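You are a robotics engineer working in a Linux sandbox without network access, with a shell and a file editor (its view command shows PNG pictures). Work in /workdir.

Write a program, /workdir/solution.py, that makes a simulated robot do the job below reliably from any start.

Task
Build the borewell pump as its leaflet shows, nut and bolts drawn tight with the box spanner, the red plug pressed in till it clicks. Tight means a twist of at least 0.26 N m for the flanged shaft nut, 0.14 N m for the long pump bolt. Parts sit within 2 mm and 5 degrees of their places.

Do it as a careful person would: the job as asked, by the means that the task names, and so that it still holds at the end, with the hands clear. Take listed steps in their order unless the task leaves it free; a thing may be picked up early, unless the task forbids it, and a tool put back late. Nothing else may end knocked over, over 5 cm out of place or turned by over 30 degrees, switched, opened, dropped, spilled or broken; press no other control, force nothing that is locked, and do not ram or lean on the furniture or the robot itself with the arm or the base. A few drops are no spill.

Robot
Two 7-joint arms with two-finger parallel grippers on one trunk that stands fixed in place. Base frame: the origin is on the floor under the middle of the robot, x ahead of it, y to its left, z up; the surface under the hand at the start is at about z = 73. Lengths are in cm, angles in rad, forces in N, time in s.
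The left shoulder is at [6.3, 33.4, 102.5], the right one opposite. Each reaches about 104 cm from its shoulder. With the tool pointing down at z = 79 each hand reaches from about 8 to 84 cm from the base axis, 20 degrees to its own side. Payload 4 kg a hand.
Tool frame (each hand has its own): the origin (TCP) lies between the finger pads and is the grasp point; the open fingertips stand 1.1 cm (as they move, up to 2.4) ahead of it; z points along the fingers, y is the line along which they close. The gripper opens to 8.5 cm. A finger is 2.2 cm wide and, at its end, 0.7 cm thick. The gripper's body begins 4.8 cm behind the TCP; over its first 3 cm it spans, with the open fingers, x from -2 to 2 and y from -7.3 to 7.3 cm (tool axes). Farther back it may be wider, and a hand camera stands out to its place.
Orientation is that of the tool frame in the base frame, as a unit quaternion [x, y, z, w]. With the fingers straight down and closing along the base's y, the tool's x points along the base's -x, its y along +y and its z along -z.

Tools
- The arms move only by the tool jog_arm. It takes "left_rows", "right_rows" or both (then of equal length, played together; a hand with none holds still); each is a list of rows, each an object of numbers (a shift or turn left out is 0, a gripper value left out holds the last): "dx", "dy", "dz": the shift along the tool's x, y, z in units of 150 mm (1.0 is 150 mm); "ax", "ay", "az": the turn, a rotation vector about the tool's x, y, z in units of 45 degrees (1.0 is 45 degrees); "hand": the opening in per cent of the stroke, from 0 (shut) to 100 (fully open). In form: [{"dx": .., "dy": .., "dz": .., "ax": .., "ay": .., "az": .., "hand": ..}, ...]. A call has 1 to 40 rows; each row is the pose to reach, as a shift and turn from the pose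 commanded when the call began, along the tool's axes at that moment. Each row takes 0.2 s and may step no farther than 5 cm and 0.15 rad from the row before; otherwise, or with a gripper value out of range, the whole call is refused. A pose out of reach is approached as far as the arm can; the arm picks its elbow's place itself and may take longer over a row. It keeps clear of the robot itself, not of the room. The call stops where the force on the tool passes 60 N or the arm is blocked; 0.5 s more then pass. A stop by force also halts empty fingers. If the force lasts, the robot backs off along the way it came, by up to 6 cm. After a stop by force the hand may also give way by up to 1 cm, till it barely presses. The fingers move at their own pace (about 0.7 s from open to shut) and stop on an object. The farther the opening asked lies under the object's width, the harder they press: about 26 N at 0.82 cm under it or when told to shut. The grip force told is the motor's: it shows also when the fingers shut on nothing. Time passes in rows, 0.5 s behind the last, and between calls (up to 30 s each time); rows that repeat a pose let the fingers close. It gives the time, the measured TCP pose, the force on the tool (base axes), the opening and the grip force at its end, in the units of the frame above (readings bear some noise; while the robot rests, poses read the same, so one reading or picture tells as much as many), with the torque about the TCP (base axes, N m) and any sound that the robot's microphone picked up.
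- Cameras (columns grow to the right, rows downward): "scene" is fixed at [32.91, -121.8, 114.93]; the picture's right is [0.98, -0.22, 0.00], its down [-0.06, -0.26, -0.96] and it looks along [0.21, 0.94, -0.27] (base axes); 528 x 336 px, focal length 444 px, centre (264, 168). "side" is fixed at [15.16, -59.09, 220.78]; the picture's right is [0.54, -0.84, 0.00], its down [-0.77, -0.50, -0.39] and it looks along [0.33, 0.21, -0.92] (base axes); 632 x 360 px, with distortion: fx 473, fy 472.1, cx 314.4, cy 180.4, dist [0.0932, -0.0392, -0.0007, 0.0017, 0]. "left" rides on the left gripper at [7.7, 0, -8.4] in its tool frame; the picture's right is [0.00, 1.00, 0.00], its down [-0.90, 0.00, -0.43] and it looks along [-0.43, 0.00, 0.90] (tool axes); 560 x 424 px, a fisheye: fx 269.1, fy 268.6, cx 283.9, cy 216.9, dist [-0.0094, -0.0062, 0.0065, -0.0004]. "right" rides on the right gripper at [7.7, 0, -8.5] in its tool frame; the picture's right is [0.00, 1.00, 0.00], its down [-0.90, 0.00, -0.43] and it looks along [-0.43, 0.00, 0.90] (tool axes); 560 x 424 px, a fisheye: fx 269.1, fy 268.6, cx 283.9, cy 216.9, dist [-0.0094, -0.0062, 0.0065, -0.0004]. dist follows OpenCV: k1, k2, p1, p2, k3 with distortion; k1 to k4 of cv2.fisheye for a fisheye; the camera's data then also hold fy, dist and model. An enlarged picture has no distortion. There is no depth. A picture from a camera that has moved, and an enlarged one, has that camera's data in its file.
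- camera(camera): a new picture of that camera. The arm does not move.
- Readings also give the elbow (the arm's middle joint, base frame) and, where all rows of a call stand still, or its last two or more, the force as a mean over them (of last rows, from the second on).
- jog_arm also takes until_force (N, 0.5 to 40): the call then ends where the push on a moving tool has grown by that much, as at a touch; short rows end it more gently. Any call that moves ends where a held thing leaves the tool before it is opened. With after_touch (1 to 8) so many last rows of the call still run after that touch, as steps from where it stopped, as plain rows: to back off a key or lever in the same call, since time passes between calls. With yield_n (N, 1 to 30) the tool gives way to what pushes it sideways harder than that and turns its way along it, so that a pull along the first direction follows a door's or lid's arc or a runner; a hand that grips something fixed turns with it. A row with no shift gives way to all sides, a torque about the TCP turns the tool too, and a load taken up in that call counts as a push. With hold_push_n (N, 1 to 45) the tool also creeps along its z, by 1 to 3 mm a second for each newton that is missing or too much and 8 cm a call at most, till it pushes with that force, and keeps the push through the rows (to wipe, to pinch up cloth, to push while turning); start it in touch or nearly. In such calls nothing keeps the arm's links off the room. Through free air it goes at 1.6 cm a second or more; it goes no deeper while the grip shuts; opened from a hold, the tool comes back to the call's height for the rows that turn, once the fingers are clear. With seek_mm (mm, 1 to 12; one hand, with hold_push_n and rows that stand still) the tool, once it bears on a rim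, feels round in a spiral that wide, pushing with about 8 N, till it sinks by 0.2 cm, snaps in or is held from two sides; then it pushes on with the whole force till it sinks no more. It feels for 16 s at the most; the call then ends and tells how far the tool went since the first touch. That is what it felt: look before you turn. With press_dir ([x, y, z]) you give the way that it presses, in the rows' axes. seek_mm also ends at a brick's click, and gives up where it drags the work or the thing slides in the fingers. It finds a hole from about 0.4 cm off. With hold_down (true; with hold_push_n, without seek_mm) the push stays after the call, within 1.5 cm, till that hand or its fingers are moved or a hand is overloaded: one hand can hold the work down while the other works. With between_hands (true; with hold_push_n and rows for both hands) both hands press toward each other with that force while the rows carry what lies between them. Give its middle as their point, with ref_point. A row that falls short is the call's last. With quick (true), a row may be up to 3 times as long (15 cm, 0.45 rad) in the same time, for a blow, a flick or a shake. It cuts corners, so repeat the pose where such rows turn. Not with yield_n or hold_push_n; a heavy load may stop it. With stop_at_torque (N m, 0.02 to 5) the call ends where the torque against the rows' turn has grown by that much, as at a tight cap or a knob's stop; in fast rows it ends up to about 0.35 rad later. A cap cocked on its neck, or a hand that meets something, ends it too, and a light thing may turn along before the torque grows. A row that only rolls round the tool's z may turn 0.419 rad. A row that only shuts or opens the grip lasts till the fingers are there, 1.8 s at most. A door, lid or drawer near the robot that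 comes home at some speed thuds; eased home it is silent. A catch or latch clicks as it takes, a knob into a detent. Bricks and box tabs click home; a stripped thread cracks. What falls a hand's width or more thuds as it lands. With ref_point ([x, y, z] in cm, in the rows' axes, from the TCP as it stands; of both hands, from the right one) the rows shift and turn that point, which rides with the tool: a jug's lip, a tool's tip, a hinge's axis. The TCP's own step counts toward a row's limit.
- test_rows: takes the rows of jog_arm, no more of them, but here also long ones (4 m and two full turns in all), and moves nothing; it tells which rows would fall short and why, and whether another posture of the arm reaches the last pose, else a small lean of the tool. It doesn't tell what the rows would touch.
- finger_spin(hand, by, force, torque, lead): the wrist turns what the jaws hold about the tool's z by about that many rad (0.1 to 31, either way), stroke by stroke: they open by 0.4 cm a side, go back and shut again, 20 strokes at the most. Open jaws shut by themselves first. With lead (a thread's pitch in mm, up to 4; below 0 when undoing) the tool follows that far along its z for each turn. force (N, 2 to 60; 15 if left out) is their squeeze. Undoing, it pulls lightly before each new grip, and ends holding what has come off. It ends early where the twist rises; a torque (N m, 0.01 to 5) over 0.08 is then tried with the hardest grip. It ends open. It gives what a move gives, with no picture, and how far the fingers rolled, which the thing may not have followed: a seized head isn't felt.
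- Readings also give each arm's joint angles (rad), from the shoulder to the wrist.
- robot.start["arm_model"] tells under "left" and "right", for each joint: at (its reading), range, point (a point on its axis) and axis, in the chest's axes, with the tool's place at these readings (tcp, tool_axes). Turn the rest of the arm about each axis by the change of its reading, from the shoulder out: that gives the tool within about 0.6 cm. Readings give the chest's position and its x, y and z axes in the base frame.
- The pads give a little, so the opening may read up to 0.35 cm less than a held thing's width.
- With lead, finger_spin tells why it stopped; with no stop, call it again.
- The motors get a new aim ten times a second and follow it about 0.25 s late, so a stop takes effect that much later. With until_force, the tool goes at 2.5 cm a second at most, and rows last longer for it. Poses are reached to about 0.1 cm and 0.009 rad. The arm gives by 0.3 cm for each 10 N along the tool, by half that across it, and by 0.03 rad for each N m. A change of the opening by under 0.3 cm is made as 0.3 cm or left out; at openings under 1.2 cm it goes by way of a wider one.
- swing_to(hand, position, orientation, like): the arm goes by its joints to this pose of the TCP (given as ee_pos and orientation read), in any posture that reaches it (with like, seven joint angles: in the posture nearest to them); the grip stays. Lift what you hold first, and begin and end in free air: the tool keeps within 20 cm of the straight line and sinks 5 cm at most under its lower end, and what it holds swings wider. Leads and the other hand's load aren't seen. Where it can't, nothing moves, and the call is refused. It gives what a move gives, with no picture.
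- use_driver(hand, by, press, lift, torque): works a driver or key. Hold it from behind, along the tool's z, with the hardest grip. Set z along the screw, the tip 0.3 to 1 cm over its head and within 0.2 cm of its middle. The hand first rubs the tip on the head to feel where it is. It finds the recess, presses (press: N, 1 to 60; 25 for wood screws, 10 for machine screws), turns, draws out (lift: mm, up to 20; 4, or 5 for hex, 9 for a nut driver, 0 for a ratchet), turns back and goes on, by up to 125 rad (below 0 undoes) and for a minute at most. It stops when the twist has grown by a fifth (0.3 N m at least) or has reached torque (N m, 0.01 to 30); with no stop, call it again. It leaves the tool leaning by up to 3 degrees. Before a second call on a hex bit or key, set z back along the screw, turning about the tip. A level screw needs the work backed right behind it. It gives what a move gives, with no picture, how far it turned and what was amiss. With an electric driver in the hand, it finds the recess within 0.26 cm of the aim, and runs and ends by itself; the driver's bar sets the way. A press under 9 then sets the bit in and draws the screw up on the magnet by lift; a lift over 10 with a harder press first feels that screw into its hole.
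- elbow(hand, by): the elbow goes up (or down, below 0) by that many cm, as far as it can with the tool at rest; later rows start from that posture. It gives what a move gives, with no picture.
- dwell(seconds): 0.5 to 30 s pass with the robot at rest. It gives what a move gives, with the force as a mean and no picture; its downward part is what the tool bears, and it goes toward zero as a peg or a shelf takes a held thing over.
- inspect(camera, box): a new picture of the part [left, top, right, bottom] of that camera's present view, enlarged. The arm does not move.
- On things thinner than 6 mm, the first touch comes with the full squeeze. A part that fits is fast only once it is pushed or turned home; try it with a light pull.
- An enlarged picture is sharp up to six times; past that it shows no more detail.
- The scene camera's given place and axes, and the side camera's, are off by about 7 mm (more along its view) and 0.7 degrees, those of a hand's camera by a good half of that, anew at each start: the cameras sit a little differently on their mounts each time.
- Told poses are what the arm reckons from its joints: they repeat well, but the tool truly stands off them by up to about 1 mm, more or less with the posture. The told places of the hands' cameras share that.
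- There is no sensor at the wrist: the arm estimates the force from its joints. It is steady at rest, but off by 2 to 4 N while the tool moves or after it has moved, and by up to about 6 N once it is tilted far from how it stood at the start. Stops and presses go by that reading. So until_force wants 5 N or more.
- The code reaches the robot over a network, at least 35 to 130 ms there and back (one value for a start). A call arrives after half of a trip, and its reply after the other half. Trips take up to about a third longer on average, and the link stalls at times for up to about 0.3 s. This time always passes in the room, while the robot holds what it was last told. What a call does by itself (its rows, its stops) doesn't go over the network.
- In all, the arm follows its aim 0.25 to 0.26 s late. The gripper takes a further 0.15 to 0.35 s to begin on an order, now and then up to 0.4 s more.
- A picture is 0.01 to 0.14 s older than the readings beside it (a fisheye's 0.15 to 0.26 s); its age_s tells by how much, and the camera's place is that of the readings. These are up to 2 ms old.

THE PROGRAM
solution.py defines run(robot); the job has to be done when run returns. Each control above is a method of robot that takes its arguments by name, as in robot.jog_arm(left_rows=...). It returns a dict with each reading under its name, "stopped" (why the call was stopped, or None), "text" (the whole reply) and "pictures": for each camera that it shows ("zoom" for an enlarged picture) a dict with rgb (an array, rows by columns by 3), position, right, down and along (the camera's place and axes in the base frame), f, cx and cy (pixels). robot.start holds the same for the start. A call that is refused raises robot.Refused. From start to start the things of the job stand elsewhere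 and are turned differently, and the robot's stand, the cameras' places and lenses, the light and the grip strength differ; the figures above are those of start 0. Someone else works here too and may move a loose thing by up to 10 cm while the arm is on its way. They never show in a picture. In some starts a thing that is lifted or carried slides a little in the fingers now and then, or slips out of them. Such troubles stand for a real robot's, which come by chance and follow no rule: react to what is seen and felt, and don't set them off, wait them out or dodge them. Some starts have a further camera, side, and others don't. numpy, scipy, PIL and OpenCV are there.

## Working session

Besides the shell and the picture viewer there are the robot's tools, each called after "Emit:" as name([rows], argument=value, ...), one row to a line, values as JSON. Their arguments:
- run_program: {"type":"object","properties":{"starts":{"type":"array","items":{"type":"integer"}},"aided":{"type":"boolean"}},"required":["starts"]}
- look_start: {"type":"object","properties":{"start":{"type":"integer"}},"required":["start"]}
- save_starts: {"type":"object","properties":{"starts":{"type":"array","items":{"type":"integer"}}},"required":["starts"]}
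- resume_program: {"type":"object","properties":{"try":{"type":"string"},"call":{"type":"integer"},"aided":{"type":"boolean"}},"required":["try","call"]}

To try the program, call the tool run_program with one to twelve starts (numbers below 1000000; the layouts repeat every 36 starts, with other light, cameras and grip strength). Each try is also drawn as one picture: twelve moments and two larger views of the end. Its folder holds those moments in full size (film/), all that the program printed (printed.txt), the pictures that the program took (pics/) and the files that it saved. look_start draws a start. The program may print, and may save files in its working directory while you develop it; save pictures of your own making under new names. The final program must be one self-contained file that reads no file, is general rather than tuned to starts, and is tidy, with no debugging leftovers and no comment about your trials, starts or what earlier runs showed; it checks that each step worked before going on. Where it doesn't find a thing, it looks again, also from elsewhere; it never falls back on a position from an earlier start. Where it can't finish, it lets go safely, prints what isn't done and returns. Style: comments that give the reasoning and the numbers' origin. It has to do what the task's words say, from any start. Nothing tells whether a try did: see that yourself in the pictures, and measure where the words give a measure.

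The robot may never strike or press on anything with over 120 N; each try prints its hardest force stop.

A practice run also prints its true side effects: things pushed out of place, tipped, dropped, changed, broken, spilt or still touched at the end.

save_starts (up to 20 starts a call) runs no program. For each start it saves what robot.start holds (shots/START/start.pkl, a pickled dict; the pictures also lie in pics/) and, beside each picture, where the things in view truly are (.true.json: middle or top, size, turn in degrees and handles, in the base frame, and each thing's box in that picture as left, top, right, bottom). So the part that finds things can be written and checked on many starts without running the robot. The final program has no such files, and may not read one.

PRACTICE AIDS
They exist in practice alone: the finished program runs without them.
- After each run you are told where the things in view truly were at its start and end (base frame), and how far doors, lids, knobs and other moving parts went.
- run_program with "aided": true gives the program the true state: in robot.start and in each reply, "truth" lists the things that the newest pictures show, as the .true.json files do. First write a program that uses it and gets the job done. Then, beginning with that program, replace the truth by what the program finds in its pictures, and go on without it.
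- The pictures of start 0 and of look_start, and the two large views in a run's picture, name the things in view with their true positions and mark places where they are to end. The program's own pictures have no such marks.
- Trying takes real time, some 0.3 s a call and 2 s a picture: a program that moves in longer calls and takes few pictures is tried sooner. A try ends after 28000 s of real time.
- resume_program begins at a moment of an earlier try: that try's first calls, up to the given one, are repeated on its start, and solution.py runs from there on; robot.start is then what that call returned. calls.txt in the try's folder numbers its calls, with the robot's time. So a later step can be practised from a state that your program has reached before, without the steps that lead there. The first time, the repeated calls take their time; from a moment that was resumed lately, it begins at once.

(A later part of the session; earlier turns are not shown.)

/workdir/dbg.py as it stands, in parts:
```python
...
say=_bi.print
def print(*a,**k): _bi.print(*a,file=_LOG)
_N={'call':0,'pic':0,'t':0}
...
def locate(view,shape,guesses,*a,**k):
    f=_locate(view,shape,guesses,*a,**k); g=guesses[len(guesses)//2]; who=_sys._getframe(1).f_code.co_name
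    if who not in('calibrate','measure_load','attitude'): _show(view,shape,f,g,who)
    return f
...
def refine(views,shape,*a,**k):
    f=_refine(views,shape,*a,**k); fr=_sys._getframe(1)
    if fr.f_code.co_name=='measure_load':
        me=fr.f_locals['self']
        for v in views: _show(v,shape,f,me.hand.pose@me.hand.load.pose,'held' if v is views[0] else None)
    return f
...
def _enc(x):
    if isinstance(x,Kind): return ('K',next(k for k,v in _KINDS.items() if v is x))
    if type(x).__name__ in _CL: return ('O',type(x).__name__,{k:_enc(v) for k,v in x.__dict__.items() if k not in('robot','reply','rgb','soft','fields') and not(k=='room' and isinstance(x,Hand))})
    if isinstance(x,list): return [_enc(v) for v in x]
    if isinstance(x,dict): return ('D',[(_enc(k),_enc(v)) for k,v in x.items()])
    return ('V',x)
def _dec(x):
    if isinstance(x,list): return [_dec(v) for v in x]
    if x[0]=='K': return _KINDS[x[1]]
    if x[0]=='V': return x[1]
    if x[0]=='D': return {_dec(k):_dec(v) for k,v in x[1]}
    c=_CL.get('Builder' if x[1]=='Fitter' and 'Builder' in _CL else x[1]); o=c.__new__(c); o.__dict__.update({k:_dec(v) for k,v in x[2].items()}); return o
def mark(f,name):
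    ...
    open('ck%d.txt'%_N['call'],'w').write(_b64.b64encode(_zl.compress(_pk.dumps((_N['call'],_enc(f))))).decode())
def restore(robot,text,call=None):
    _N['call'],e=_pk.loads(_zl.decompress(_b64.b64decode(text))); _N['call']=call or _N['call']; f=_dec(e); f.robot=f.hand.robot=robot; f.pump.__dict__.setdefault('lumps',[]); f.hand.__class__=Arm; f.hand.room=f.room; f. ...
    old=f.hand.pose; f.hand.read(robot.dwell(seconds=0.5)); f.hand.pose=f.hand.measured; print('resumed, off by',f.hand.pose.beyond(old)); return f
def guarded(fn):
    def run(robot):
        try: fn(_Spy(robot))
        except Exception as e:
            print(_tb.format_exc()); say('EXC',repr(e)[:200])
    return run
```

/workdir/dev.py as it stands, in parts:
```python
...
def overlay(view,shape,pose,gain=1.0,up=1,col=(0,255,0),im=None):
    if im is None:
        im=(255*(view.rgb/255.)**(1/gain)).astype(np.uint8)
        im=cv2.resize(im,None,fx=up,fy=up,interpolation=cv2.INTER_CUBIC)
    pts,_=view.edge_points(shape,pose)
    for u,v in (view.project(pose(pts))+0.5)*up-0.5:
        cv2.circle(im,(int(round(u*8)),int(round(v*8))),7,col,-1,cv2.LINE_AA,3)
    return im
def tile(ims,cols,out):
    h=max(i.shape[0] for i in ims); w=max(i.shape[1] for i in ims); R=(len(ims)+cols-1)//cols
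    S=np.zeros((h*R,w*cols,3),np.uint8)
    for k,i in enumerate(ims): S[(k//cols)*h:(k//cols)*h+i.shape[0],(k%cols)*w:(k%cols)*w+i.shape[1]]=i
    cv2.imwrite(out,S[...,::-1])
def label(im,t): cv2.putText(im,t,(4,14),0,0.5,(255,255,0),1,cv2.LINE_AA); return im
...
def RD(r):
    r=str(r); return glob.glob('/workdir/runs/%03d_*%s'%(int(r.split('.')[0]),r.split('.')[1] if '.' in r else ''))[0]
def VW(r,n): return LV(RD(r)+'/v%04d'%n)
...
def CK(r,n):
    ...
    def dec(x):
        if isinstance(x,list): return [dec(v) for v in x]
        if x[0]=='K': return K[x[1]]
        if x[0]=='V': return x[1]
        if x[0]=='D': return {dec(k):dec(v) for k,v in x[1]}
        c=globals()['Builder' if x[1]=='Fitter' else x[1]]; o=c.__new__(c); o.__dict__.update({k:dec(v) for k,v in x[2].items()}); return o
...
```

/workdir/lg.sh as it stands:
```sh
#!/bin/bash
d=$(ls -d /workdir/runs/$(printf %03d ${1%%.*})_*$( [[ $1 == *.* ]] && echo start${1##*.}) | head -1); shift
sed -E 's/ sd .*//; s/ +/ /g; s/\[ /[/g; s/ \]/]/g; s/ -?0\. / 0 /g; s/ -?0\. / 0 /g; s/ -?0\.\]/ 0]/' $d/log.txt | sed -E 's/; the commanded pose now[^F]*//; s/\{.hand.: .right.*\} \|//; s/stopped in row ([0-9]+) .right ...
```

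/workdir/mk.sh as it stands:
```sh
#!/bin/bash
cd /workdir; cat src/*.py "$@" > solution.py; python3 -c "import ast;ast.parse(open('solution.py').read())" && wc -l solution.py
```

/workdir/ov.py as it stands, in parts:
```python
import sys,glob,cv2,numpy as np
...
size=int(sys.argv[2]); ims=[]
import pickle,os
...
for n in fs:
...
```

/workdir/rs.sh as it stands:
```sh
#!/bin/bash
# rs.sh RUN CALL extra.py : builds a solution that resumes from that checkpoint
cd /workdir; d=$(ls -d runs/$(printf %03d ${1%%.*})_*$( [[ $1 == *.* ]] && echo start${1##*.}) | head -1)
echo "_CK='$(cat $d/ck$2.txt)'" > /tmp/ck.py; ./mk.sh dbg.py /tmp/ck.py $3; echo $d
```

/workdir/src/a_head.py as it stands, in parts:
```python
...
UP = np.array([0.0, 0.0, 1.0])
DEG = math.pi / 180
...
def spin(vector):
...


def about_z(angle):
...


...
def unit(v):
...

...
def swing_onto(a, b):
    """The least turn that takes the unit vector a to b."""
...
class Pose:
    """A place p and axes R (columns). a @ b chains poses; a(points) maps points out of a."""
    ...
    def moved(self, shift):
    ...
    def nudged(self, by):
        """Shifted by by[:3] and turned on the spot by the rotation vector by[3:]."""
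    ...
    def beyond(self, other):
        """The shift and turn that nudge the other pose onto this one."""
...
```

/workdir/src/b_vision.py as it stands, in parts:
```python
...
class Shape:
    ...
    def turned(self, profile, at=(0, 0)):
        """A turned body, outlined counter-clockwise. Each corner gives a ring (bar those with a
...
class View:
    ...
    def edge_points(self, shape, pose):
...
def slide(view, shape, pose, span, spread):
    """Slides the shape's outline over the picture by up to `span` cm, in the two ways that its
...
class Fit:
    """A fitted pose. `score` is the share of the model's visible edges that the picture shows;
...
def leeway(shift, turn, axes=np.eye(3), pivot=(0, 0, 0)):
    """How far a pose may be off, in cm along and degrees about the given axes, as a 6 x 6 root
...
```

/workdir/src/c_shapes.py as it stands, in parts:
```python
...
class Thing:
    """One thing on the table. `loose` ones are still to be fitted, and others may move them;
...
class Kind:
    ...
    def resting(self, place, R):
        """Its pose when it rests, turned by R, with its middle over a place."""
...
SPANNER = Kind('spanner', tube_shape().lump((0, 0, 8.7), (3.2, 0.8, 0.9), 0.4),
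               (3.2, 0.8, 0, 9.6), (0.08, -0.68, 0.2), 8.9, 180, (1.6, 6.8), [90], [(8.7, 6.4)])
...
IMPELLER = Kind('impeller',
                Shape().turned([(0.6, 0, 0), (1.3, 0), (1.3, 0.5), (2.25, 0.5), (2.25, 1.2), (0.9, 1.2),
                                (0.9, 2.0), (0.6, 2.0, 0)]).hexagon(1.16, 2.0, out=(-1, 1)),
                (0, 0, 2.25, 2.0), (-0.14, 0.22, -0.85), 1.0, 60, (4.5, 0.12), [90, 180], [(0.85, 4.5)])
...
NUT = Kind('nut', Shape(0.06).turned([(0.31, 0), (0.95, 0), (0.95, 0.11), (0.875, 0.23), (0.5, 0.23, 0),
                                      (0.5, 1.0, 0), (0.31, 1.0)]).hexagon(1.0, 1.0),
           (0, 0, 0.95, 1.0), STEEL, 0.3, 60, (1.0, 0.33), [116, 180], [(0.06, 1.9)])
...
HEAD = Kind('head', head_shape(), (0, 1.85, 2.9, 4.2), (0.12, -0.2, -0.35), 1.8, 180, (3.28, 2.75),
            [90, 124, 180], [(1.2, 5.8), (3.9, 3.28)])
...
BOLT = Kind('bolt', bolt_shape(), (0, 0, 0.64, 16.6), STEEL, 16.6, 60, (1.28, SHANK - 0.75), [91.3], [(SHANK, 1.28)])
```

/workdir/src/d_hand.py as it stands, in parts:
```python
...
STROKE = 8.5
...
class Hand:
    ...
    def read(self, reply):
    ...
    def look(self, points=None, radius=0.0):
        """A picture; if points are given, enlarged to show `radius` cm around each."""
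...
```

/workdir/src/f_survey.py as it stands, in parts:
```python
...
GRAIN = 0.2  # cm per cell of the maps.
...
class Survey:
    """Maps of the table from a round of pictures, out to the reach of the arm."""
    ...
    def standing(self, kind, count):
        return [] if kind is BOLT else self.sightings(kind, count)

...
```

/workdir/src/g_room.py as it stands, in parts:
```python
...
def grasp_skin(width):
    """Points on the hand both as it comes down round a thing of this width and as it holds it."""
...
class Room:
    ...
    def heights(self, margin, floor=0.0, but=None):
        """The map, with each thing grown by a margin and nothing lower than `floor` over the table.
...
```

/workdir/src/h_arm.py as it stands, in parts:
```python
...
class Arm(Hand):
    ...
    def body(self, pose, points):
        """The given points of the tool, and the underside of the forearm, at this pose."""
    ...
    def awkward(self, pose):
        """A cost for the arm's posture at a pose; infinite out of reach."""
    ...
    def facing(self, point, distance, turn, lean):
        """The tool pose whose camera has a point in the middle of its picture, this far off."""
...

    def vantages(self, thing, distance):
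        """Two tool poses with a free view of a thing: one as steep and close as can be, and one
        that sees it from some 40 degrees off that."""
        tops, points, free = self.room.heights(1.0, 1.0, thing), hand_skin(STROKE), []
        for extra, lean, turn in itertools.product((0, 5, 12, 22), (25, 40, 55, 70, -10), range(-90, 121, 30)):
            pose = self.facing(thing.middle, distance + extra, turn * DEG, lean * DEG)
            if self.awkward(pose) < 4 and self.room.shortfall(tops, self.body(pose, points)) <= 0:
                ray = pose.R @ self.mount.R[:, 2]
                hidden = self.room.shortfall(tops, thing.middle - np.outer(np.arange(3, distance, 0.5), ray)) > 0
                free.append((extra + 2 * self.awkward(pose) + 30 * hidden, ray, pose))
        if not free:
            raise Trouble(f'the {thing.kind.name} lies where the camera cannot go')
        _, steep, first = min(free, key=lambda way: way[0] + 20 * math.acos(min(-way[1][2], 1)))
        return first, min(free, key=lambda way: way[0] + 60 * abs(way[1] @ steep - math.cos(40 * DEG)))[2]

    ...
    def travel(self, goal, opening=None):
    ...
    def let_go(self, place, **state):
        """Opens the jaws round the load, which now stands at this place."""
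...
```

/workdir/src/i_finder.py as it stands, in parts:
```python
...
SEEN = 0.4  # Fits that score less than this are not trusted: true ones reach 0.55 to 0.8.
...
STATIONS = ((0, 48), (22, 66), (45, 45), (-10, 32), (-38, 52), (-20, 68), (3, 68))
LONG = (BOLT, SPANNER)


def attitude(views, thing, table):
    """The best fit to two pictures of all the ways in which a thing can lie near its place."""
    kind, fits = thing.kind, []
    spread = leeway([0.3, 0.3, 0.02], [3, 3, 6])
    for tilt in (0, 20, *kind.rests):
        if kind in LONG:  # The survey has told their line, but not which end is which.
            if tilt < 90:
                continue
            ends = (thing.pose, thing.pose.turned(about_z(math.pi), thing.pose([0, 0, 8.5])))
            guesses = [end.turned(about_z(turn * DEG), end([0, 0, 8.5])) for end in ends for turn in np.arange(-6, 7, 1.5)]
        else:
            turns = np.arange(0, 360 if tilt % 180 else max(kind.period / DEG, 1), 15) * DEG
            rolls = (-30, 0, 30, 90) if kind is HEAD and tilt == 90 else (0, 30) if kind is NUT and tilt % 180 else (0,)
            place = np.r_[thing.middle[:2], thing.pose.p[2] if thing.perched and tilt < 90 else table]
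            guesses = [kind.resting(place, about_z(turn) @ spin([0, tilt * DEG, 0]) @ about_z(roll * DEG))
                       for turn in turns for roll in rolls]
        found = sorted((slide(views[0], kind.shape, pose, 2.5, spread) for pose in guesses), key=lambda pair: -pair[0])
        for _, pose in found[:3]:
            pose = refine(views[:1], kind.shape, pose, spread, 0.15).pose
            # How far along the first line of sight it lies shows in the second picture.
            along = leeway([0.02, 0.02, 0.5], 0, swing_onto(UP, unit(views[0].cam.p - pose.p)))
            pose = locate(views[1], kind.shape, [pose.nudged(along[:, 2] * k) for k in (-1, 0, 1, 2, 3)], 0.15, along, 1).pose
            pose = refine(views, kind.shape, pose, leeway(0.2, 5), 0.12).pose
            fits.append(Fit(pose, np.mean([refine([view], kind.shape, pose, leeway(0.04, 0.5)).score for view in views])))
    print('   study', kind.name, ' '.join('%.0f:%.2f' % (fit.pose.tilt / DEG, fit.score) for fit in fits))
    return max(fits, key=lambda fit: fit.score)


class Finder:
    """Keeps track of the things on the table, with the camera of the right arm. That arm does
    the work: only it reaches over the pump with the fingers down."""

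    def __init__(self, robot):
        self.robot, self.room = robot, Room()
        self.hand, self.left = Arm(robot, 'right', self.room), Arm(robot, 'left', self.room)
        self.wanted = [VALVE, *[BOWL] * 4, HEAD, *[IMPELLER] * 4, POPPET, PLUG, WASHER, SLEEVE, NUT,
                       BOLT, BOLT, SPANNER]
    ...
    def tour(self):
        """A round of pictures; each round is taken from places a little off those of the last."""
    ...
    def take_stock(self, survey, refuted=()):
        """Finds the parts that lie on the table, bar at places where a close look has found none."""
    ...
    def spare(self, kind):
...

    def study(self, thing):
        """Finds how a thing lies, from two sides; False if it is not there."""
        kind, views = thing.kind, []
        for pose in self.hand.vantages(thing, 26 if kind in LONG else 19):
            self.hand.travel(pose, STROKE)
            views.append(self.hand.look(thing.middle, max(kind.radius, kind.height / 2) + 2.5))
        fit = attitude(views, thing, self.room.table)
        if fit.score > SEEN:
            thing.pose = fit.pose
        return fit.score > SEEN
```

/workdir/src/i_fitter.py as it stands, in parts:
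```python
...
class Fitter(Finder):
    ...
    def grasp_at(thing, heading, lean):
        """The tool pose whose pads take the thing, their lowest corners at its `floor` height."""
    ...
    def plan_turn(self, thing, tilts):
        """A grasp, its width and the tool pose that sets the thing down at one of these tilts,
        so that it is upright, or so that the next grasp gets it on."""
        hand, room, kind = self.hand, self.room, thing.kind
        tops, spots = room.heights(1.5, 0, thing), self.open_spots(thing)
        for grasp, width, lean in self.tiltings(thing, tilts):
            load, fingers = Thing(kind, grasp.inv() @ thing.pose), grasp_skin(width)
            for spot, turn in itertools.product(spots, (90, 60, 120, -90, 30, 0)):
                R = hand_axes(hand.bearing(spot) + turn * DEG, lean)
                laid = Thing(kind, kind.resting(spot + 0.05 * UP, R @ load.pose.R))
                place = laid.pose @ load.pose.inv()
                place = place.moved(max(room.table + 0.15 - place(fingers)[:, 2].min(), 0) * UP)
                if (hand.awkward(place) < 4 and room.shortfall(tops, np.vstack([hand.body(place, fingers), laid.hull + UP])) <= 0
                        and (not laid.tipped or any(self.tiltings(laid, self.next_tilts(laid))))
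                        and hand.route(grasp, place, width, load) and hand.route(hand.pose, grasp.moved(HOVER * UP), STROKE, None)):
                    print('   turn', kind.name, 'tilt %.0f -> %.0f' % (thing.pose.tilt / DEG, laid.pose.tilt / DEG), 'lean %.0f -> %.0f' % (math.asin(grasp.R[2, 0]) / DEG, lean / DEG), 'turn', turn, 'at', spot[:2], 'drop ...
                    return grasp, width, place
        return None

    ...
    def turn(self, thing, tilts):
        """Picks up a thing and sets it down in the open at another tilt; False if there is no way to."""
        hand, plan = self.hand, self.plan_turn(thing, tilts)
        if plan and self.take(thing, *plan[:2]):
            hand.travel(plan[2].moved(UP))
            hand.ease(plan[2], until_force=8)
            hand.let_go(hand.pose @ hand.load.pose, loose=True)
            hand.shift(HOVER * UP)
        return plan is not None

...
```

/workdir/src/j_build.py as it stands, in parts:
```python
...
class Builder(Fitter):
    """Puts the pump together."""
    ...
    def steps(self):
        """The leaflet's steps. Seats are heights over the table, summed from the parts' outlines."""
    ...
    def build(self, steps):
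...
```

```bash
cd /workdir && W=420 ./lg.sh 47 . 100 | grep -v "plan "
```

```text
 stock [('valv', 70.0, -35.2), ('bowl', 62.8, -46.8), ('bowl', 42.8, -43.0), ('bowl', 33.8, -52.8), ('bowl', 47.0, -65.4), ('head', 62.6, -72.8), ('impe', 53.6, -5.0), ('impe', 45.2, 8.6), ('impe', 48.0, -25.2), ('impe', 39.6, -34.0), ('popp', 70.8, -24.2), ('plug', 54.0, -45.0), ('slee', 52.4, -15.2)]
== setup at call 51 t 99
 study impeller 1:0.76 1:0.76 1:0.68 14:0.27 14:0.33 16:0.34 92:0.15 89:0.15 92:0.14 179:0.43 180:0.43 179:0.42
 #54,57 study impeller 0.76 tilt 1 mid [39.52 -33.94 73.91] low -0.11
 turn impeller tilt 1 -> 90 lean -35 -> 54 turn 60 at [37.083 -13.83] drop 0.0
 study impeller 2:0.17 2:0.14 3:0.17 23:0.14 22:0.15 20:0.13 90:0.62 91:0.18 90:0.14 180:0.14 179:0.13 176:0.15
 #67,70 study impeller 0.62 tilt 90 mid [37.7 -14.06 75.11] low -0.15
 turn impeller tilt 90 -> 180 lean -35 -> 55 turn 60 at [37.083 -13.83] drop 0.5
 study impeller 0:0.48 2:0.48 1:0.47 19:0.25 19:0.28 18:0.23 90:0.11 88:0.11 90:0.09 180:0.63 179:0.61 179:0.61
 #80,83 study impeller 0.63 tilt 180 mid [37.12 -13.81 73.9] low -0.11
== laid impeller at call 83 t 201
 study bowl 0:0.66 22:0.24 19:0.26 21:0.24 92:0.10 97:0.11 93:0.11 180:0.41
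 #86,89 study bowl 0.66 tilt 0 mid [33.84 -52.55 74.11] low -0.14
 turn bowl tilt 0 -> 90 lean 55 -> -35 turn 60 at [39.715 -55.275] drop 0.0
 study bowl 2:0.09 21:0.09 20:0.09 23:0.08 90:0.57 90:0.17 89:0.14 178:0.08
 #99,102 study bowl 0.57 tilt 90 mid [39.94 -55.48 75.84] low -0.07
 turn bowl tilt 90 -> 180 lean 55 -> -35 turn 60 at [39.715 -55.275] drop 0.2
 study bowl 1:0.37 18:0.21 18:0.19 19:0.19 90:0.12 92:0.09 87:0.22 180:0.67
 #112,115 study bowl 0.67 tilt 180 mid [39.91 -55.27 74.11] low -0.14
== laid bowl at call 115 t 291
 study valve body 0:0.64 16:0.23 16:0.21 17:0.27 92:0.14 92:0.13 90:0.16 179:0.33
 #118,121 study valve body 0.64 tilt 0 mid [70.02 -35.07 74.89] low -0.05
 turn valve body tilt 0 -> 90 lean -35 -> 55 turn 90 at [34.836 0.799] drop 0.0
 study valve body 4:0.09 18:0.11 16:0.10 16:0.11 90:0.64 92:0.16 87:0.14 179:0.09
 #131,134 study valve body 0.64 tilt 90 mid [35.11 1.04 75.81] low -0.10
 turn valve body tilt 90 -> 180 lean -35 -> 55 turn 90 at [34.836 0.799] drop 0.0
 study valve body 5:0.22 15:0.18 19:0.19 16:0.17 93:0.16 92:0.15 92:0.15 180:0.67
 #144,147 study valve body 0.67 tilt 180 mid [34.95 0.78 74.81] low -0.13
== laid valve body at call 147 t 376
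 study plug 2:0.77 18:0.30 18:0.30 13:0.24 45:0.20 45:0.17 43:0.20 87:0.10 93:0.10 90:0.10 177:0.39
 #150,153 study plug 0.77 tilt 2 mid [53.93 -45.07 73.89] low -0.02
 turn plug tilt 2 -> 90 lean 55 -> -34 turn 90 at [51.058 -50.889] drop 0.0
 study plug 3:0.12 18:0.14 20:0.16 21:0.14 51:0.16 52:0.14 49:0.15 87:0.17 91:0.15 91:0.24 179:0.10
 #163,166 study plug 0.24 tilt 91 mid [51.13 -50.22 74.8] low -0.01
NOT SEEN
== laid plug at call 166 t 432
 study poppet 0:0.68 15:0.26 15:0.26 15:0.28 127:0.11 132:0.15 129:0.15 179:0.18
 #169,172 study poppet 0.68 tilt 0 mid [70.91 -24.16 74.21] low -0.10
 turn poppet tilt 0 -> 100 lean 60 -> -40 turn 90 at [53.834 4.032] drop 0.0
 study poppet 2:0.12 22:0.14 25:0.13 20:0.11 126:0.56 126:0.56 125:0.26 177:0.14
 #182,185 study poppet 0.56 tilt 126 mid [52.38 4.78 74.17] low -0.09
== laid poppet at call 185 t 486
 study sleeve 2:0.57 19:0.23 14:0.36 18:0.24 90:0.12 88:0.12 91:0.17
 #188,191 study sleeve 0.57 tilt 2 mid [52.24 -15.24 73.51] low -0.13
 turn sleeve tilt 2 -> 90 lean -35 -> 54 turn 60 at [44.378 -3.356] drop 0.9
 study sleeve 0:0.60 8:0.48 7:0.47 8:0.47 91:0.16 89:0.22 90:0.16
 #201,204 study sleeve 0.60 tilt 0 mid [43.79 -1. 73.52] low -0.09
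== laid sleeve at call 204 t 532
 study head 0:0.57 0:0.54 0:0.53 18:0.22 17:0.17 19:0.21 92:0.13 93:0.14 91:0.12 123:0.16 123:0.14 124:0.16 180:0.22 177:0.16 177:0.16
 #208,211 study head 0.57 tilt 0 mid [62.33 -72.62 75.01] low -0.10
 turn head tilt 0 -> 90 lean 55 -> -35 turn 90 at [59.53 -61.076] drop 0.0
 study head 4:0.15 6:0.12 6:0.13 20:0.13 20:0.13 22:0.13 89:0.24 89:0.19 89:0.20 124:0.14 124:0.16 123:0.12 179:0.12 178:0.15 177:0.14
 #221,224 study head 0.24 tilt 89 mid [58.86 -60.33 76.42] low 0.49
== laid head at call 224 t 598
 #227 examine NUT 0.55 d [-0.05 0.12 -0.07 0 0 2.16]
 study nut 2:0.54 2:0.56 2:0.51 17:0.27 12:0.38 14:0.33 120:0.22 117:0.21 120:0.22 179:0.55 179:0.54 179:0.54
 #230,233 study nut 0.56 tilt 2 mid [63.74 -13.51 74.64] low 1.09
 #237 t658 jog_arm {} | stops so far: 1, the hardest at 60 N STOP r29 the force on the tool passed its limit at 60 N (the readings are from after the stop); the commanded pose is now the measured one F [1.0, 4.8, 2.5] T [-0.32, 0.1, 0.08] w 1.01
 #238 t662 jog_arm {} | stops so far: 2, the hardest at 61 N STOP r14 the force on the tool passed its limit at 61 N (the readings are from after the stop); the commanded pose is now the measured one F [-3.6, 3.4, 0.4] T [0.01, 0.04, -0.46] w 1.01
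 #239 t665 jog_arm {} | stops so far: 3, the hardest at 69 N STOP r15 the force on the tool passed its limit at 69 N (the readings are from after the stop); the commanded pose is now the measured one F [-4.0, 3.3, 9.5] T [-1.23, -0.52, -0.28] w 1.01
TROUBLE Trouble('the arm is held up on its way')
== thrown nut at call 239 t 665
 #242 examine SPANNER 0.42 d [-0.08 0.05 0.03 0 0 -1.78]
 #246 t686 jog_arm {} | stops so far: 4, the hardest at 69 N STOP r31 the force on the tool passed its limit at 69 N (the readings are from after the stop); the commanded pose is now the measured one F [0.7, 11.7, 3.3] T [-0.82, 0.08, 0.27] w 1.6
 #247 t689 jog_arm {} | stops so far: 5, the hardest at 69 N STOP r13 the force on the tool passed its limit at 60 N (the readings are from after the stop); the commanded pose is now the measured one F [-0.6, 0.3, 0.1] T [0.09, 0.13, -0.16] w 1.6
 #248 t692 jog_arm {} | stops so far: 6, the hardest at 71 N STOP r14 the force on the tool passed its limit at 71 N (the readings are from after the stop); the commanded pose is now the measured one F [1.3, 3.8, 1.0] T [-0.05, 0.3, 0.22] w 1.6
TROUBLE Trouble('the arm is held up on its way')
== thrown spanner at call 248 t 692
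 #249 t699 jog_arm {} | heard: thud stops so far: 6, the hardest at 71 N F [-0.6, 1.4, -1.5] T [-0.38, -0.35, 0.03] w 2.92
 #251 examine BOLT 0.64 d [-0.09 0.01 -0.03 -1.18 1.2 -0.27]
 #255 t713 jog_arm {} | stops so far: 7, the hardest at 71 N STOP r30 the force on the tool passed its limit at 68 N (the readings are from after the stop); the commanded pose is now the measured one F [-1.0, 2.3, 1.7] T [0.02, 0.06, -0.12] w 1.28
 #256 t716 jog_arm {} | stops so far: 8, the hardest at 71 N STOP r13 the force on the tool passed its limit at 60 N (the readings are from after the stop); the commanded pose is now the measured one F [0.4, 4.2, 4.3] T [-0.34, 0.15, 0.09] w 1.28
 #257 t719 jog_arm {} | stops so far: 9, the hardest at 71 N STOP r14 the force on the tool passed its limit at 60 N (the readings are from after the stop); the commanded pose is now the measured one F [-0.2, 1.5, 4.8] T [-0.02, 0.02, 0.04] w 1.28
TROUBLE Trouble('the arm is held up on its way')
== thrown bolt at call 257 t 719
 #258 t723 jog_arm {} | heard: thud stops so far: 9, the hardest at 71 N F [-1.1, -0.2, -1.0] T [0.11, -0.07, -0.06] w 8.53
 stock [('valv', 35.0, 0.8), ('bowl', 62.8, -46.6), ('bowl', 43.0, -43.0), ('bowl', 39.8, -55.2), ('bowl', 47.0, -65.6), ('head', 59.0, -60.8), ('impe', 45.4, 8.8), ('impe', 37.2, -13.8), ('impe', 53.4, -5.0), ('impe', 47.0, -25.2), ('popp', 52.6, 4.8), ('plug', 51.0, -50.6), ('slee', 43.8, -1.0), ('nut', 49.0, -10.6), ('span', 58.4, -16.4), ('bolt~', 49.4, -20.0)]
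== stock at call 278 t 756
 study head 3:0.13 5:0.12 5:0.12 19:0.12 21:0.13 23:0.14 88:0.20 90:0.29 90:0.27 124:0.13 123:0.16 123:0.12 178:0.13 179:0.13 178:0.14
 #281,284 study head 0.29 tilt 90 mid [59.26 -60.84 75.98] low 0.07
 study poppet 1:0.14 23:0.14 24:0.13 22:0.14 126:0.57 126:0.57 127:0.21 178:0.16
 #288,291 study poppet 0.57 tilt 126 mid [52.36 4.77 74.16] low -0.09
 study sleeve 1:0.57 18:0.33 18:0.24 16:0.31 90:0.20 90:0.16 91:0.18
 #294,297 study sleeve 0.57 tilt 1 mid [43.78 -1.01 73.51] low -0.12
 study nut 1:0.51 1:0.50 2:0.46 16:0.24 16:0.25 14:0.26 114:0.23 114:0.22 114:0.17 179:0.32 179:0.32 178:0.49
 #300,303 study nut 0.51 tilt 1 mid [48.94 -10.54 73.46] low -0.06
 study spanner 11:0.12 11:0.14 6:0.19
 #306,309 study spanner 0.19 tilt 6 mid [58.19 -15.27 77.96] low 0.09
 study bolt 91:0.43 91:0.42 94:0.40
 #312,315 study bolt 0.43 tilt 91 mid [49.49 -19.86 73.63] low -0.09
== end at call 315 t 896
```

```bash
cd /workdir && python3 ov.py 47 252 163 166 281 284 300 303 306 309 312 315 230 233 67 70 80
```

```text
(no output)
```

View /workdir/v/a.png

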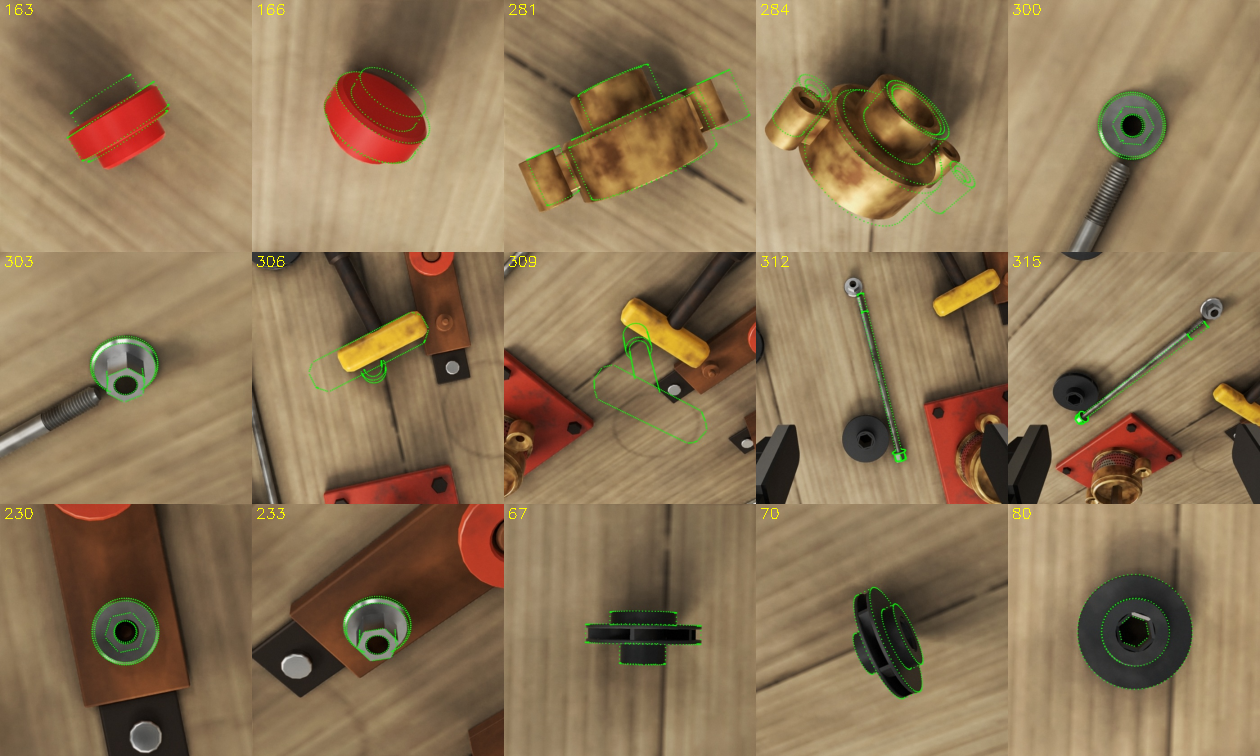

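```bash
cd /workdir && python3 - <<'EOF'
def sub(p,a,b,n=1):
    s=open(p).read(); assert s.count(a)>=1,(p,a); open(p,'w').write(s.replace(a,b) if n==0 else s.replace(a,b,n))
p='src/i_finder.py'; s=open(p).read()
i=s.index('def attitude('); j=s.index('class Finder:')
s=s[:i]+'''def guesses_at(thing, tilt, table):
    """The poses that a thing may have near its place, if it rests at this tilt."""
    kind = thing.kind
    if kind in LONG:  # The survey has told their line, but not which end is which.
        return [thing.pose.turned(about_z((end + turn) * DEG), thing.pose([0, 0, PIVOT]))
                for end in (0, 180) for turn in np.arange(-6, 7, 1.5) if tilt >= 90]
    turns = np.arange(0, 360, 6 if tilt >= 90 else 20) if tilt % 180 else np.arange(0, max(kind.period / DEG, 1), 10)
    # The head rolls till one of its lugs is on the table; the nut lies on a flat.
    rolls = {(HEAD, 90): (-32, -16, 0, 16, 32, 90), (HEAD, 124): (-30, 0, 30), (NUT, 116): (30,)}.get((kind, tilt), (0,))
    place = np.r_[thing.middle[:2], thing.pose.p[2] if thing.perched and tilt < 90 else table]
    return [kind.resting(place, about_z(turn * DEG) @ spin([0, tilt * DEG, 0]) @ about_z(roll * DEG))
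            for turn in turns for roll in rolls]


def attitude(views, thing, table):
    """The best fit to two pictures among all the ways in which a thing can lie."""
    kind, shape, fits = thing.kind, thing.kind.shape, []
    spread = leeway([0.3, 0.3, 0.02], [3, 3, 4])
    for tilt in (0, 20, *kind.rests):
        found = sorted((slide(views[0], shape, pose, 2.5, spread) for pose in guesses_at(thing, tilt, table)),
                       key=lambda pair: -pair[0])
        tried = []
        for _, pose in found:
            if len(tried) < 4 and all(np.linalg.norm(pose.beyond(other)[3:]) > 25 * DEG for other in tried):
                tried.append(pose)
                pose = refine(views[:1], shape, pose, spread, 0.15).pose
                # How far along the first line of sight it lies shows in the second picture.
                along = leeway([0.02, 0.02, 0.5], 0, swing_onto(UP, unit(views[0].cam.p - pose.p)))
                pose = locate(views[1], shape, [pose.nudged(along[:, 2] * k) for k in range(-2, 4)], 0.15, along, 1).pose
                pose = refine(views, shape, pose, leeway(0.2, 5), 0.12).pose
                score = np.mean([refine([view], shape, pose, leeway(0.04, 0.5)).score for view in views])
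                # Of two fits that match as well, the one that explains more edges is the true one.
                fits.append(((score - 0.3) * sum(len(view.edge_points(shape, pose)[0]) for view in views), Fit(pose, score)))
    print('   study', kind.name, ' '.join('%.0f:%.2f:%.0f' % (fit.pose.tilt / DEG, fit.score, m) for m, fit in sorted(fits, key=lambda pair: -pair[0])[:5]))
    return max(fits, key=lambda pair: pair[0])[1]


'''+s[j:]
s=s.replace("LONG = (BOLT, SPANNER)\n","LONG = (BOLT, SPANNER)\nPIVOT = 8.5  # The survey finds a fallen bolt by its middle and the spanner by its handle: both lie this far up.\n")
i=s.index('    def study(')
s=s[:i]+'''    def study(self, thing):
        """Finds how a thing lies, from two sides; False if it is not there."""
        kind, views = thing.kind, []
        middle, size = (thing.pose([0, 0, PIVOT]), PIVOT) if kind in LONG else (thing.middle, kind.radius + kind.bulk[1])
        for pose in self.hand.vantages(thing, middle, 16 + size):
            self.hand.travel(pose, STROKE)
            views.append(self.hand.look(middle, size + 2.5))
        fit = attitude(views, thing, self.room.table)
        if fit.score > SEEN - 0.05:
            over = fit.pose(kind.points)[:, 2].min() - self.room.table
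            thing.pose = fit.pose.moved(-over * UP * (over < 0.2))  # What is that near the table rests on it.
        return fit.score > SEEN - 0.05
'''
open(p,'w').write(s)
p='src/h_arm.py'
sub(p,"def vantages(self, thing, distance):","def vantages(self, thing, point, distance):")
sub(p,"self.facing(thing.middle, distance","self.facing(point, distance")
sub(p,"thing.middle - np.outer(","point - np.outer(")
sub('src/f_survey.py',"return [] if kind is BOLT else","return [] if kind in LONG else")
sub('src/i_finder.py',"LONG = (BOLT, SPANNER)\n","")
s=open('src/c_shapes.py').read(); open('src/c_shapes.py','w').write(s+"LONG = (BOLT, SPANNER)\n")
sub('src/i_fitter.py',"hand.let_go(hand.pose @ hand.load.pose, loose=True)","hand.let_go(hand.pose @ hand.load.pose, loose=True, perched=thing.kind is SPANNER and not plan[3])")
sub('src/i_fitter.py',"return grasp, width, place\n","return grasp, width, place, laid.tipped\n")
EOF
cat > t6.py <<'EOF'
exec(open('/workdir/dev.py').read())
K={v.name:v for v in list(globals().values()) if isinstance(v,Kind)}
def restudy(r,ns=None):
    ims=[]
    for f in sorted(glob.glob(RD(r)+'/s0*.pkl')):
        name,p,R,perched,table,n=pickle.load(open(f,'rb'))
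        if ns and n[0] not in ns: continue
        t=time.time(); vs=[VW(r,k) for k in n]; print(n[0],end=''); fit=attitude(vs,Thing(K[name],Pose(p,R),True,perched),table)
        if time.time()-t>8: print('      %.0f s'%(time.time()-t))
        ims+=[label(cv2.resize(overlay(v,K[name].shape,fit.pose),(252,252),interpolation=cv2.INTER_AREA),str(k)) for v,k in zip(vs,n)]
    tile(ims[:20],min(len(ims),5 if len(ims)>8 else 4),'/workdir/v/a.png')
if __name__=='__main__': restudy(sys.argv[1],[int(a) for a in sys.argv[2:]])
EOF
python3 t6.py 47
```

```text
54   study impeller 1:0.76:203 1:0.76:200 179:0.43:60 180:0.43:59 18:0.37:34
      8 s
67   study impeller 90:0.61:158 92:0.21:-45 3:0.17:-65 3:0.16:-67 179:0.16:-69
      9 s
80   study impeller 180:0.63:155 179:0.61:144 1:0.50:87 1:0.47:75 18:0.31:3
      8 s
86   study bowl 0:0.66:514 180:0.42:150 20:0.25:-64 22:0.24:-83 18:0.22:-104
      11 s
99   study bowl 90:0.57:204 91:0.35:35 89:0.14:-126 87:0.11:-164 22:0.09:-272
      11 s
112   study bowl 180:0.67:488 1:0.37:95 18:0.27:-45 92:0.15:-103 92:0.16:-112
      10 s
118   study valve body 0:0.64:454 179:0.33:27 16:0.26:-58 17:0.24:-78 91:0.16:-103
      9 s
131   study valve body 90:0.64:260 91:0.23:-62 89:0.11:-155 92:0.11:-165 179:0.09:-219
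      9 s
144   study valve body 180:0.67:382 92:0.17:-109 5:0.22:-109 91:0.15:-114 93:0.15:-136
      9 s
150   study plug 2:0.78:195 177:0.38:41 18:0.30:0 13:0.29:-5 15:0.26:-19
      9 s
163   study plug 89:0.62:158 91:0.36:32 21:0.15:-69 3:0.12:-73 19:0.13:-79
      10 s
169   study poppet 0:0.69:378 13:0.29:-11 17:0.27:-27 16:0.27:-35 18:0.24:-60
      8 s
182   study poppet 126:0.56:209 127:0.20:-78 126:0.16:-106 127:0.17:-106 178:0.14:-106
      8 s
188   study sleeve 2:0.57:93 16:0.33:11 14:0.32:7 17:0.29:-3 19:0.23:-23
201   study sleeve 0:0.60:108 7:0.47:58 12:0.38:29 14:0.35:18 19:0.32:8
208   study head 0:0.57:428 0:0.53:371 0:0.54:369 0:0.53:368 179:0.28:-30
      55 s
221   study head 90:0.65:451 90:0.35:53 90:0.23:-75 122:0.17:-151 124:0.16:-156
      57 s
230   study nut 2:0.55:180 2:0.55:173 179:0.55:119 179:0.54:117 12:0.38:60
      9 s
281   study head 90:0.53:282 90:0.50:265 90:0.47:219 90:0.29:-13 124:0.17:-143
      57 s
288   study poppet 126:0.57:224 177:0.15:-103 125:0.16:-105 128:0.17:-107 128:0.16:-112
294   study sleeve 1:0.57:93 17:0.33:10 17:0.31:4 18:0.29:-5 19:0.25:-17
300   study nut 1:0.50:148 3:0.44:98 178:0.49:94 177:0.49:92 14:0.30:0
306   study spanner 11:0.14:-112 11:0.12:-129
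312   study bolt 91:0.44:108 94:0.32:17
```

```bash
cd /workdir && python3 - <<'EOF'
s=open('dbg.py').read()
i=s.index('def restore('); j=s.index('def guarded')
s=s[:i]+'''def restore(robot,text,call=None):
    _N['call'],e=_pk.loads(_zl.decompress(_b64.b64decode(text))); _N['call']=call or _N['call']; f=_dec(e); f.robot=f.hand.robot=f.left.robot=robot; f.hand.room=f.left.room=f.room
    g=Builder.__new__(Builder)
    old=f.hand.pose; f.hand.read(robot.dwell(seconds=0.5)); f.hand.pose=f.hand.measured; print('resumed, off by',f.hand.pose.beyond(old)); return f
'''+s[j:]
s=s.replace("    if isinstance(x,list): return [_enc(v) for v in x]\n","    if isinstance(x,list): return [_enc(v) for v in x]\n    if isinstance(x,set): return ('S',[_enc(v) for v in x])\n")
s=s.replace("    if x[0]=='V': return x[1]\n","    if x[0]=='V': return x[1]\n    if x[0]=='S': return {_dec(v) for v in x[1]}\n")
open('dbg.py','w').write(s)
s=open('dev.py').read()
s=s.replace("        if x[0]=='V': return x[1]\n","        if x[0]=='V': return x[1]\n        if x[0]=='S': return {dec(v) for v in x[1]}\n"); open('dev.py','w').write(s)
EOF
cat > ex8.py <<'EOF'

@guarded
def run(robot):
    f=restore(robot,_CK); f.hand.load=None; f.dropped=set(f.wanted)
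    f.take_stock(Survey(f.tour(),f.room.table))
    f.build(f.steps()[1:]); say('DONE')
EOF
./rs.sh 47 315 ex8.py
```

```text
1846 solution.py
runs/047_start3
```

Emit:
resume_program(try="047_start3", call=315)

```text
start 3: the program ran to its end; ended at 1205 s after 121 calls; force stops 9, the hardest at 71 N; side effects: none; picture: runs/048_start3/film.png
truly, at the start (base frame, cm): fibre thrust washer middle [63.7, -8.8, 74.7], turned -90.0 degrees; black stage impeller middle [39.5, -33.9, 74.0], turned -161.0 degrees; cream diffuser bowl middle [33.8, -52.5, 74.2], turned 55.0 degrees; black stage impeller middle [45.3, 8.7, 74.0], turned -5.0 degrees; cream diffuser bowl middle [62.9, -46.7, 74.2], turned -102.0 degrees; black stage impeller middle [48.0, -25.2, 74.0], turned -23.0 degrees; cream diffuser bowl middle [42.9, -42.7, 74.2], turned -33.0 degrees; black stage impeller middle [53.3, -5.1, 74.0], turned 174.0 degrees; cream diffuser bowl middle [47.1, -65.3, 74.2], turned -49.0 degrees; bronze shaft sleeve middle [52.2, -15.2, 73.6], turned -99.0 degrees; grey valve body middle [70.0, -35.0, 74.9], turned -175.0 degrees; blue valve poppet middle [70.8, -24.1, 74.3], turned -152.0 degrees; brass discharge head middle [62.3, -72.6, 75.1], turned -27.0 degrees; flanged shaft nut middle [63.7, -13.5, 74.7], turned -90.0 degrees; long pump bolt middle [71.8, -0.5, 81.7], turned -90.0 degrees; long pump bolt middle [72.2, -4.6, 81.7], turned -90.0 degrees
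truly, at the end (base frame, cm): 
EXC Trouble('the impeller cannot be reached')
```

```bash
cd /workdir && W=200 ./lg.sh 48 . 400 | grep -vE "plan |^ study|held|sight|check pump" | tail -120
```

```text
resumed, off by [0.024 0.006 -0.011 0 0 0]
 stock [('valv', 34.6, 1.2), ('bowl', 62.8, -46.8), ('bowl', 42.8, -42.8), ('bowl', 47.0, -65.4), ('bowl', 39.8, -55.4), ('head', 59.2, -60.6), ('impe', 45.4, 8.6), ('impe', 37.2, -13.8), ('impe', 47.
 #340 examine WASHER 0.50 d [-0.04 -0.05 -0.17 0 0 0]
 #343,346 study washer 0.59 tilt 2 mid [63.73 -8.82 74.63] low 1.37
 short 0.02 [-2.1 2.5 0]
 #358 check WASHER 0.70 d [0.01 0.02 -0.08 -0.64 0.33 0]
== thrust washer at call 358 t 1000
 #361 examine IMPELLER 0.45 d [-0.06 0.02 0.17 0 0 21.39]
 #364,367 study impeller 0.64 tilt 180 mid [37.12 -13.79 73.87] low -0.15
 turn impeller tilt 180 -> 90 lean -35 -> 55 turn 90 at [34.922 -10.744] drop 0.0
 #377,380 study impeller 0.56 tilt 90 mid [35.56 -10.31 75.14] low -0.12
 turn impeller tilt 90 -> 0 lean -35 -> 55 turn 60 at [37.083 -13.83] drop 0.8
 #390 examine IMPELLER 0.23 d [0.08 0.62 -0.06 0 0 -0.32]
 #393,396 study impeller 0.70 tilt 1 mid [37.15 -13.18 73.88] low -0.15
 short -0.04 [0.1 1.9 -2.]
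 #409 check IMPELLER 0.51 d [0.01 0 -0.12 -0.31 0.31 0.95]
== impeller 1 at call 409 t 1137
 #412 examine BOWL 0.61 d [0.15 0 -0.1 0 0 0]
 #415,418 study bowl 0.64 tilt 0 mid [42.94 -42.78 74.14] low -0.10
 short 0.00 [-1.8 1.2 -0.5]
 #430 check BOWL 0.53 d [0.03 0.01 0.03 -0.2 0.01 0]
== bowl 1 at call 430 t 1193
 #433,436 study impeller 0.67 tilt 0 mid [46.68 -25.28 73.92] low -0.10
Traceback (most recent call last):
 File "solution.py", line 1836, in run
 try: fn(_Spy(robot))
 ~~^^^^^^^^^^^^^
 File "solution.py", line 1846, in run
 f.build(f.steps()[1:]); say('DONE')
 ~~~~~~~^^^^^^^^^^^^^^^
 File "solution.py", line 1745, in build
 steps[0][1]()
 ~~~~~~~~~~~^^
 File "solution.py", line 1723, in <lambda>
 steps += [(f'impeller {i + 1}', lambda i=i: self.stack(IMPELLER, 4.6 + 2 * i, 0.35)),
 ~~~~~~~~~~^^^^^^^^^^^^^^^^^^^^^^^^^^^^^
 File "solution.py", line 1580, in stack
 self.insert(kind, place, LEANS, drop=drop)
 ~~~~~~~~~~~^^^^^^^^^^^^^^^^^^^^^^^^^^^^^^^
 File "solution.py", line 1559, in insert
 self.fetch(kind, leans, above)
 ~~~~~~~~~~^^^^^^^^^^^^^^^^^^^^
 File "solution.py", line 1467, in fetch
 self.push_out(thing)
 ~~~~~~~~~~~~~^^^^^^^
 File "solution.py", line 1333, in push_out
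 arm, start, shift = self.plan_push(thing)
 ~~~~~~~~~~~~~~^^^^^^^
 File "solution.py", line 1329, in plan_push
 raise Trouble(f'the {kind.name} cannot be reached')
<run_path>.Trouble: the impeller cannot be reached
```

```bash
cd /workdir && cat >> dev.py <<'EOF'
def plan_map(f,out='/workdir/v/a.png',margin=0.0,extra=()):
    t=f.room.heights(margin,0)-f.room.table; im=cv2.applyColorMap(np.uint8(np.clip(np.sqrt(t)*55,0,255)),cv2.COLORMAP_TURBO)
    px=lambda p:tuple(int(v) for v in np.rint((np.array(p[:2])-f.room.CORNER)/GRAIN))
    cv2.polylines(im,[np.int32((f.room.edge.reshape(-1,2)-f.room.CORNER)/GRAIN)],True,(255,255,255))
    for P in extra:
        for p in P: cv2.circle(im,px(p),0,(255,255,255))
    x0,y0=px((20,-90)); x1,y1=px((100,35)); cv2.imwrite(out,np.ascontiguousarray(im[y0:y1,x0:x1].transpose(1,0,2)[::-1,::-1]))
EOF
cat > /tmp/a.py <<'EOF'
exec(open('/workdir/dev.py').read())
f=CK(48,430)
for t in f.room.things:
    if t.loose: print(t.kind.name,t.middle,'%.0f'%(t.pose.tilt/DEG),t.pose.R[:,2])
plan_map(f)
EOF
python3 /tmp/a.py
```

```text
bolt [72.098 -0.284 81.707] 0 [0. 0. 1.]
valve body [34.6    1.2   74.932] 0 [0. 0. 1.]
bowl [ 62.8   -46.8    74.232] 0 [0. 0. 1.]
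bowl [ 47.    -65.4    74.232] 0 [0. 0. 1.]
bowl [ 39.8   -55.4    74.232] 0 [0. 0. 1.]
head [ 59.2   -60.6    75.107] 0 [0. 0. 1.]
impeller [45.4    8.6   74.007] 0 [0. 0. 1.]
impeller [ 47.    -25.4    74.007] 0 [0. 0. 1.]
impeller [53.4   -5.    74.007] 0 [0. 0. 1.]
poppet [52.4    4.8   74.307] 0 [0. 0. 1.]
plug [ 51.    -50.6    73.882] 0 [0. 0. 1.]
sleeve [43.8   -1.    73.607] 0 [0. 0. 1.]
nut [ 49.    -10.6    73.507] 0 [0. 0. 1.]
bolt [ 49.4   -20.     73.817] 91 [ 0.017  1.    -0.023]
spanner [ 60.009 -17.767  73.807] 90 [-0.259  0.966  0.   ]
```

```bash
cd /workdir && cat > /tmp/a.py <<'EOF'
exec(open('/workdir/dev.py').read())
f=CK(48,430); h=f.hand
th=[t for t in f.spare(IMPELLER)][1]; th.pose=Pose([46.68,-25.28,73.0])
tops=f.room.heights(0.15,-.6,th); pts=grasp_skin(4.5)
for hd in range(-60,61,15):
  for lean in (30,45):
    g=f.grasp_at(th,hd*DEG,lean*DEG); P=h.body(g,pts)
    col,row=np.rint((P[:,:2]-f.room.CORNER)/GRAIN).astype(int).T; d=tops[row,col]-P[:,2]; k=d.argmax()
    print(hd,lean,'%.1f'%h.awkward(g),'%.2f'%d[k],P[k],pts[k] if k<len(pts) else 'arm')
print(f.base.p)
EOF
python3 /tmp/a.py
```

```text
-60 30 2.3 1.67 [ 48.737 -23.643  73.12 ] [-1.1   -2.6    2.199]
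-60 45 2.3 1.67 [ 48.773 -23.704  73.12 ] [-1.1   -2.6    2.199]
-45 30 2.0 1.49 [ 48.715 -23.143  73.303] [-0.733 -2.95   2.199]
-45 45 2.0 1.67 [ 48.541 -22.969  73.12 ] [-1.1   -2.95   2.199]
-30 30 1.8 1.12 [ 48.642 -23.007  73.67 ] [ 0.    -2.95   2.199]
-30 45 1.8 0.93 [ 48.535 -22.021  73.862] [-0.367 -3.75   1.884]
-15 30 1.5 0.76 [ 48.51  -23.079  74.037] [ 0.733 -2.6    2.199]
-15 45 inf 0.12 [ 48.548 -23.089  74.676] [ 1.1   -2.6    2.199]
0 30 inf -0.71 [ 46.29 -27.53  73.12] [-1.1    2.25   2.199]
0 45 inf -0.71 [ 46.362 -27.53   73.12 ] [-1.1    2.25   2.199]
15 30 inf 0.76 [ 48.42  -27.143  74.037] [0.733 2.25  2.199]
15 45 inf 0.38 [ 48.388 -27.876  74.416] [0.733 2.95  2.199]
30 30 inf 1.31 [ 48.367 -27.712  73.487] [-0.367  2.95   2.199]
30 45 inf 1.16 [ 48.329 -27.735  73.639] [-0.367  2.95   2.199]
45 30 0.4 1.67 [ 48.49  -27.642  73.12 ] [-1.1    2.95   2.199]
45 45 inf 1.67 [ 48.541 -27.591  73.12 ] [-1.1    2.95   2.199]
60 30 0.2 1.67 [ 48.434 -26.742  73.12 ] [-1.1    2.25   2.199]
60 45 0.2 1.67 [ 48.469 -26.681  73.12 ] [-1.1    2.25   2.199]
[ 57.558 -30.02   73.007]
```

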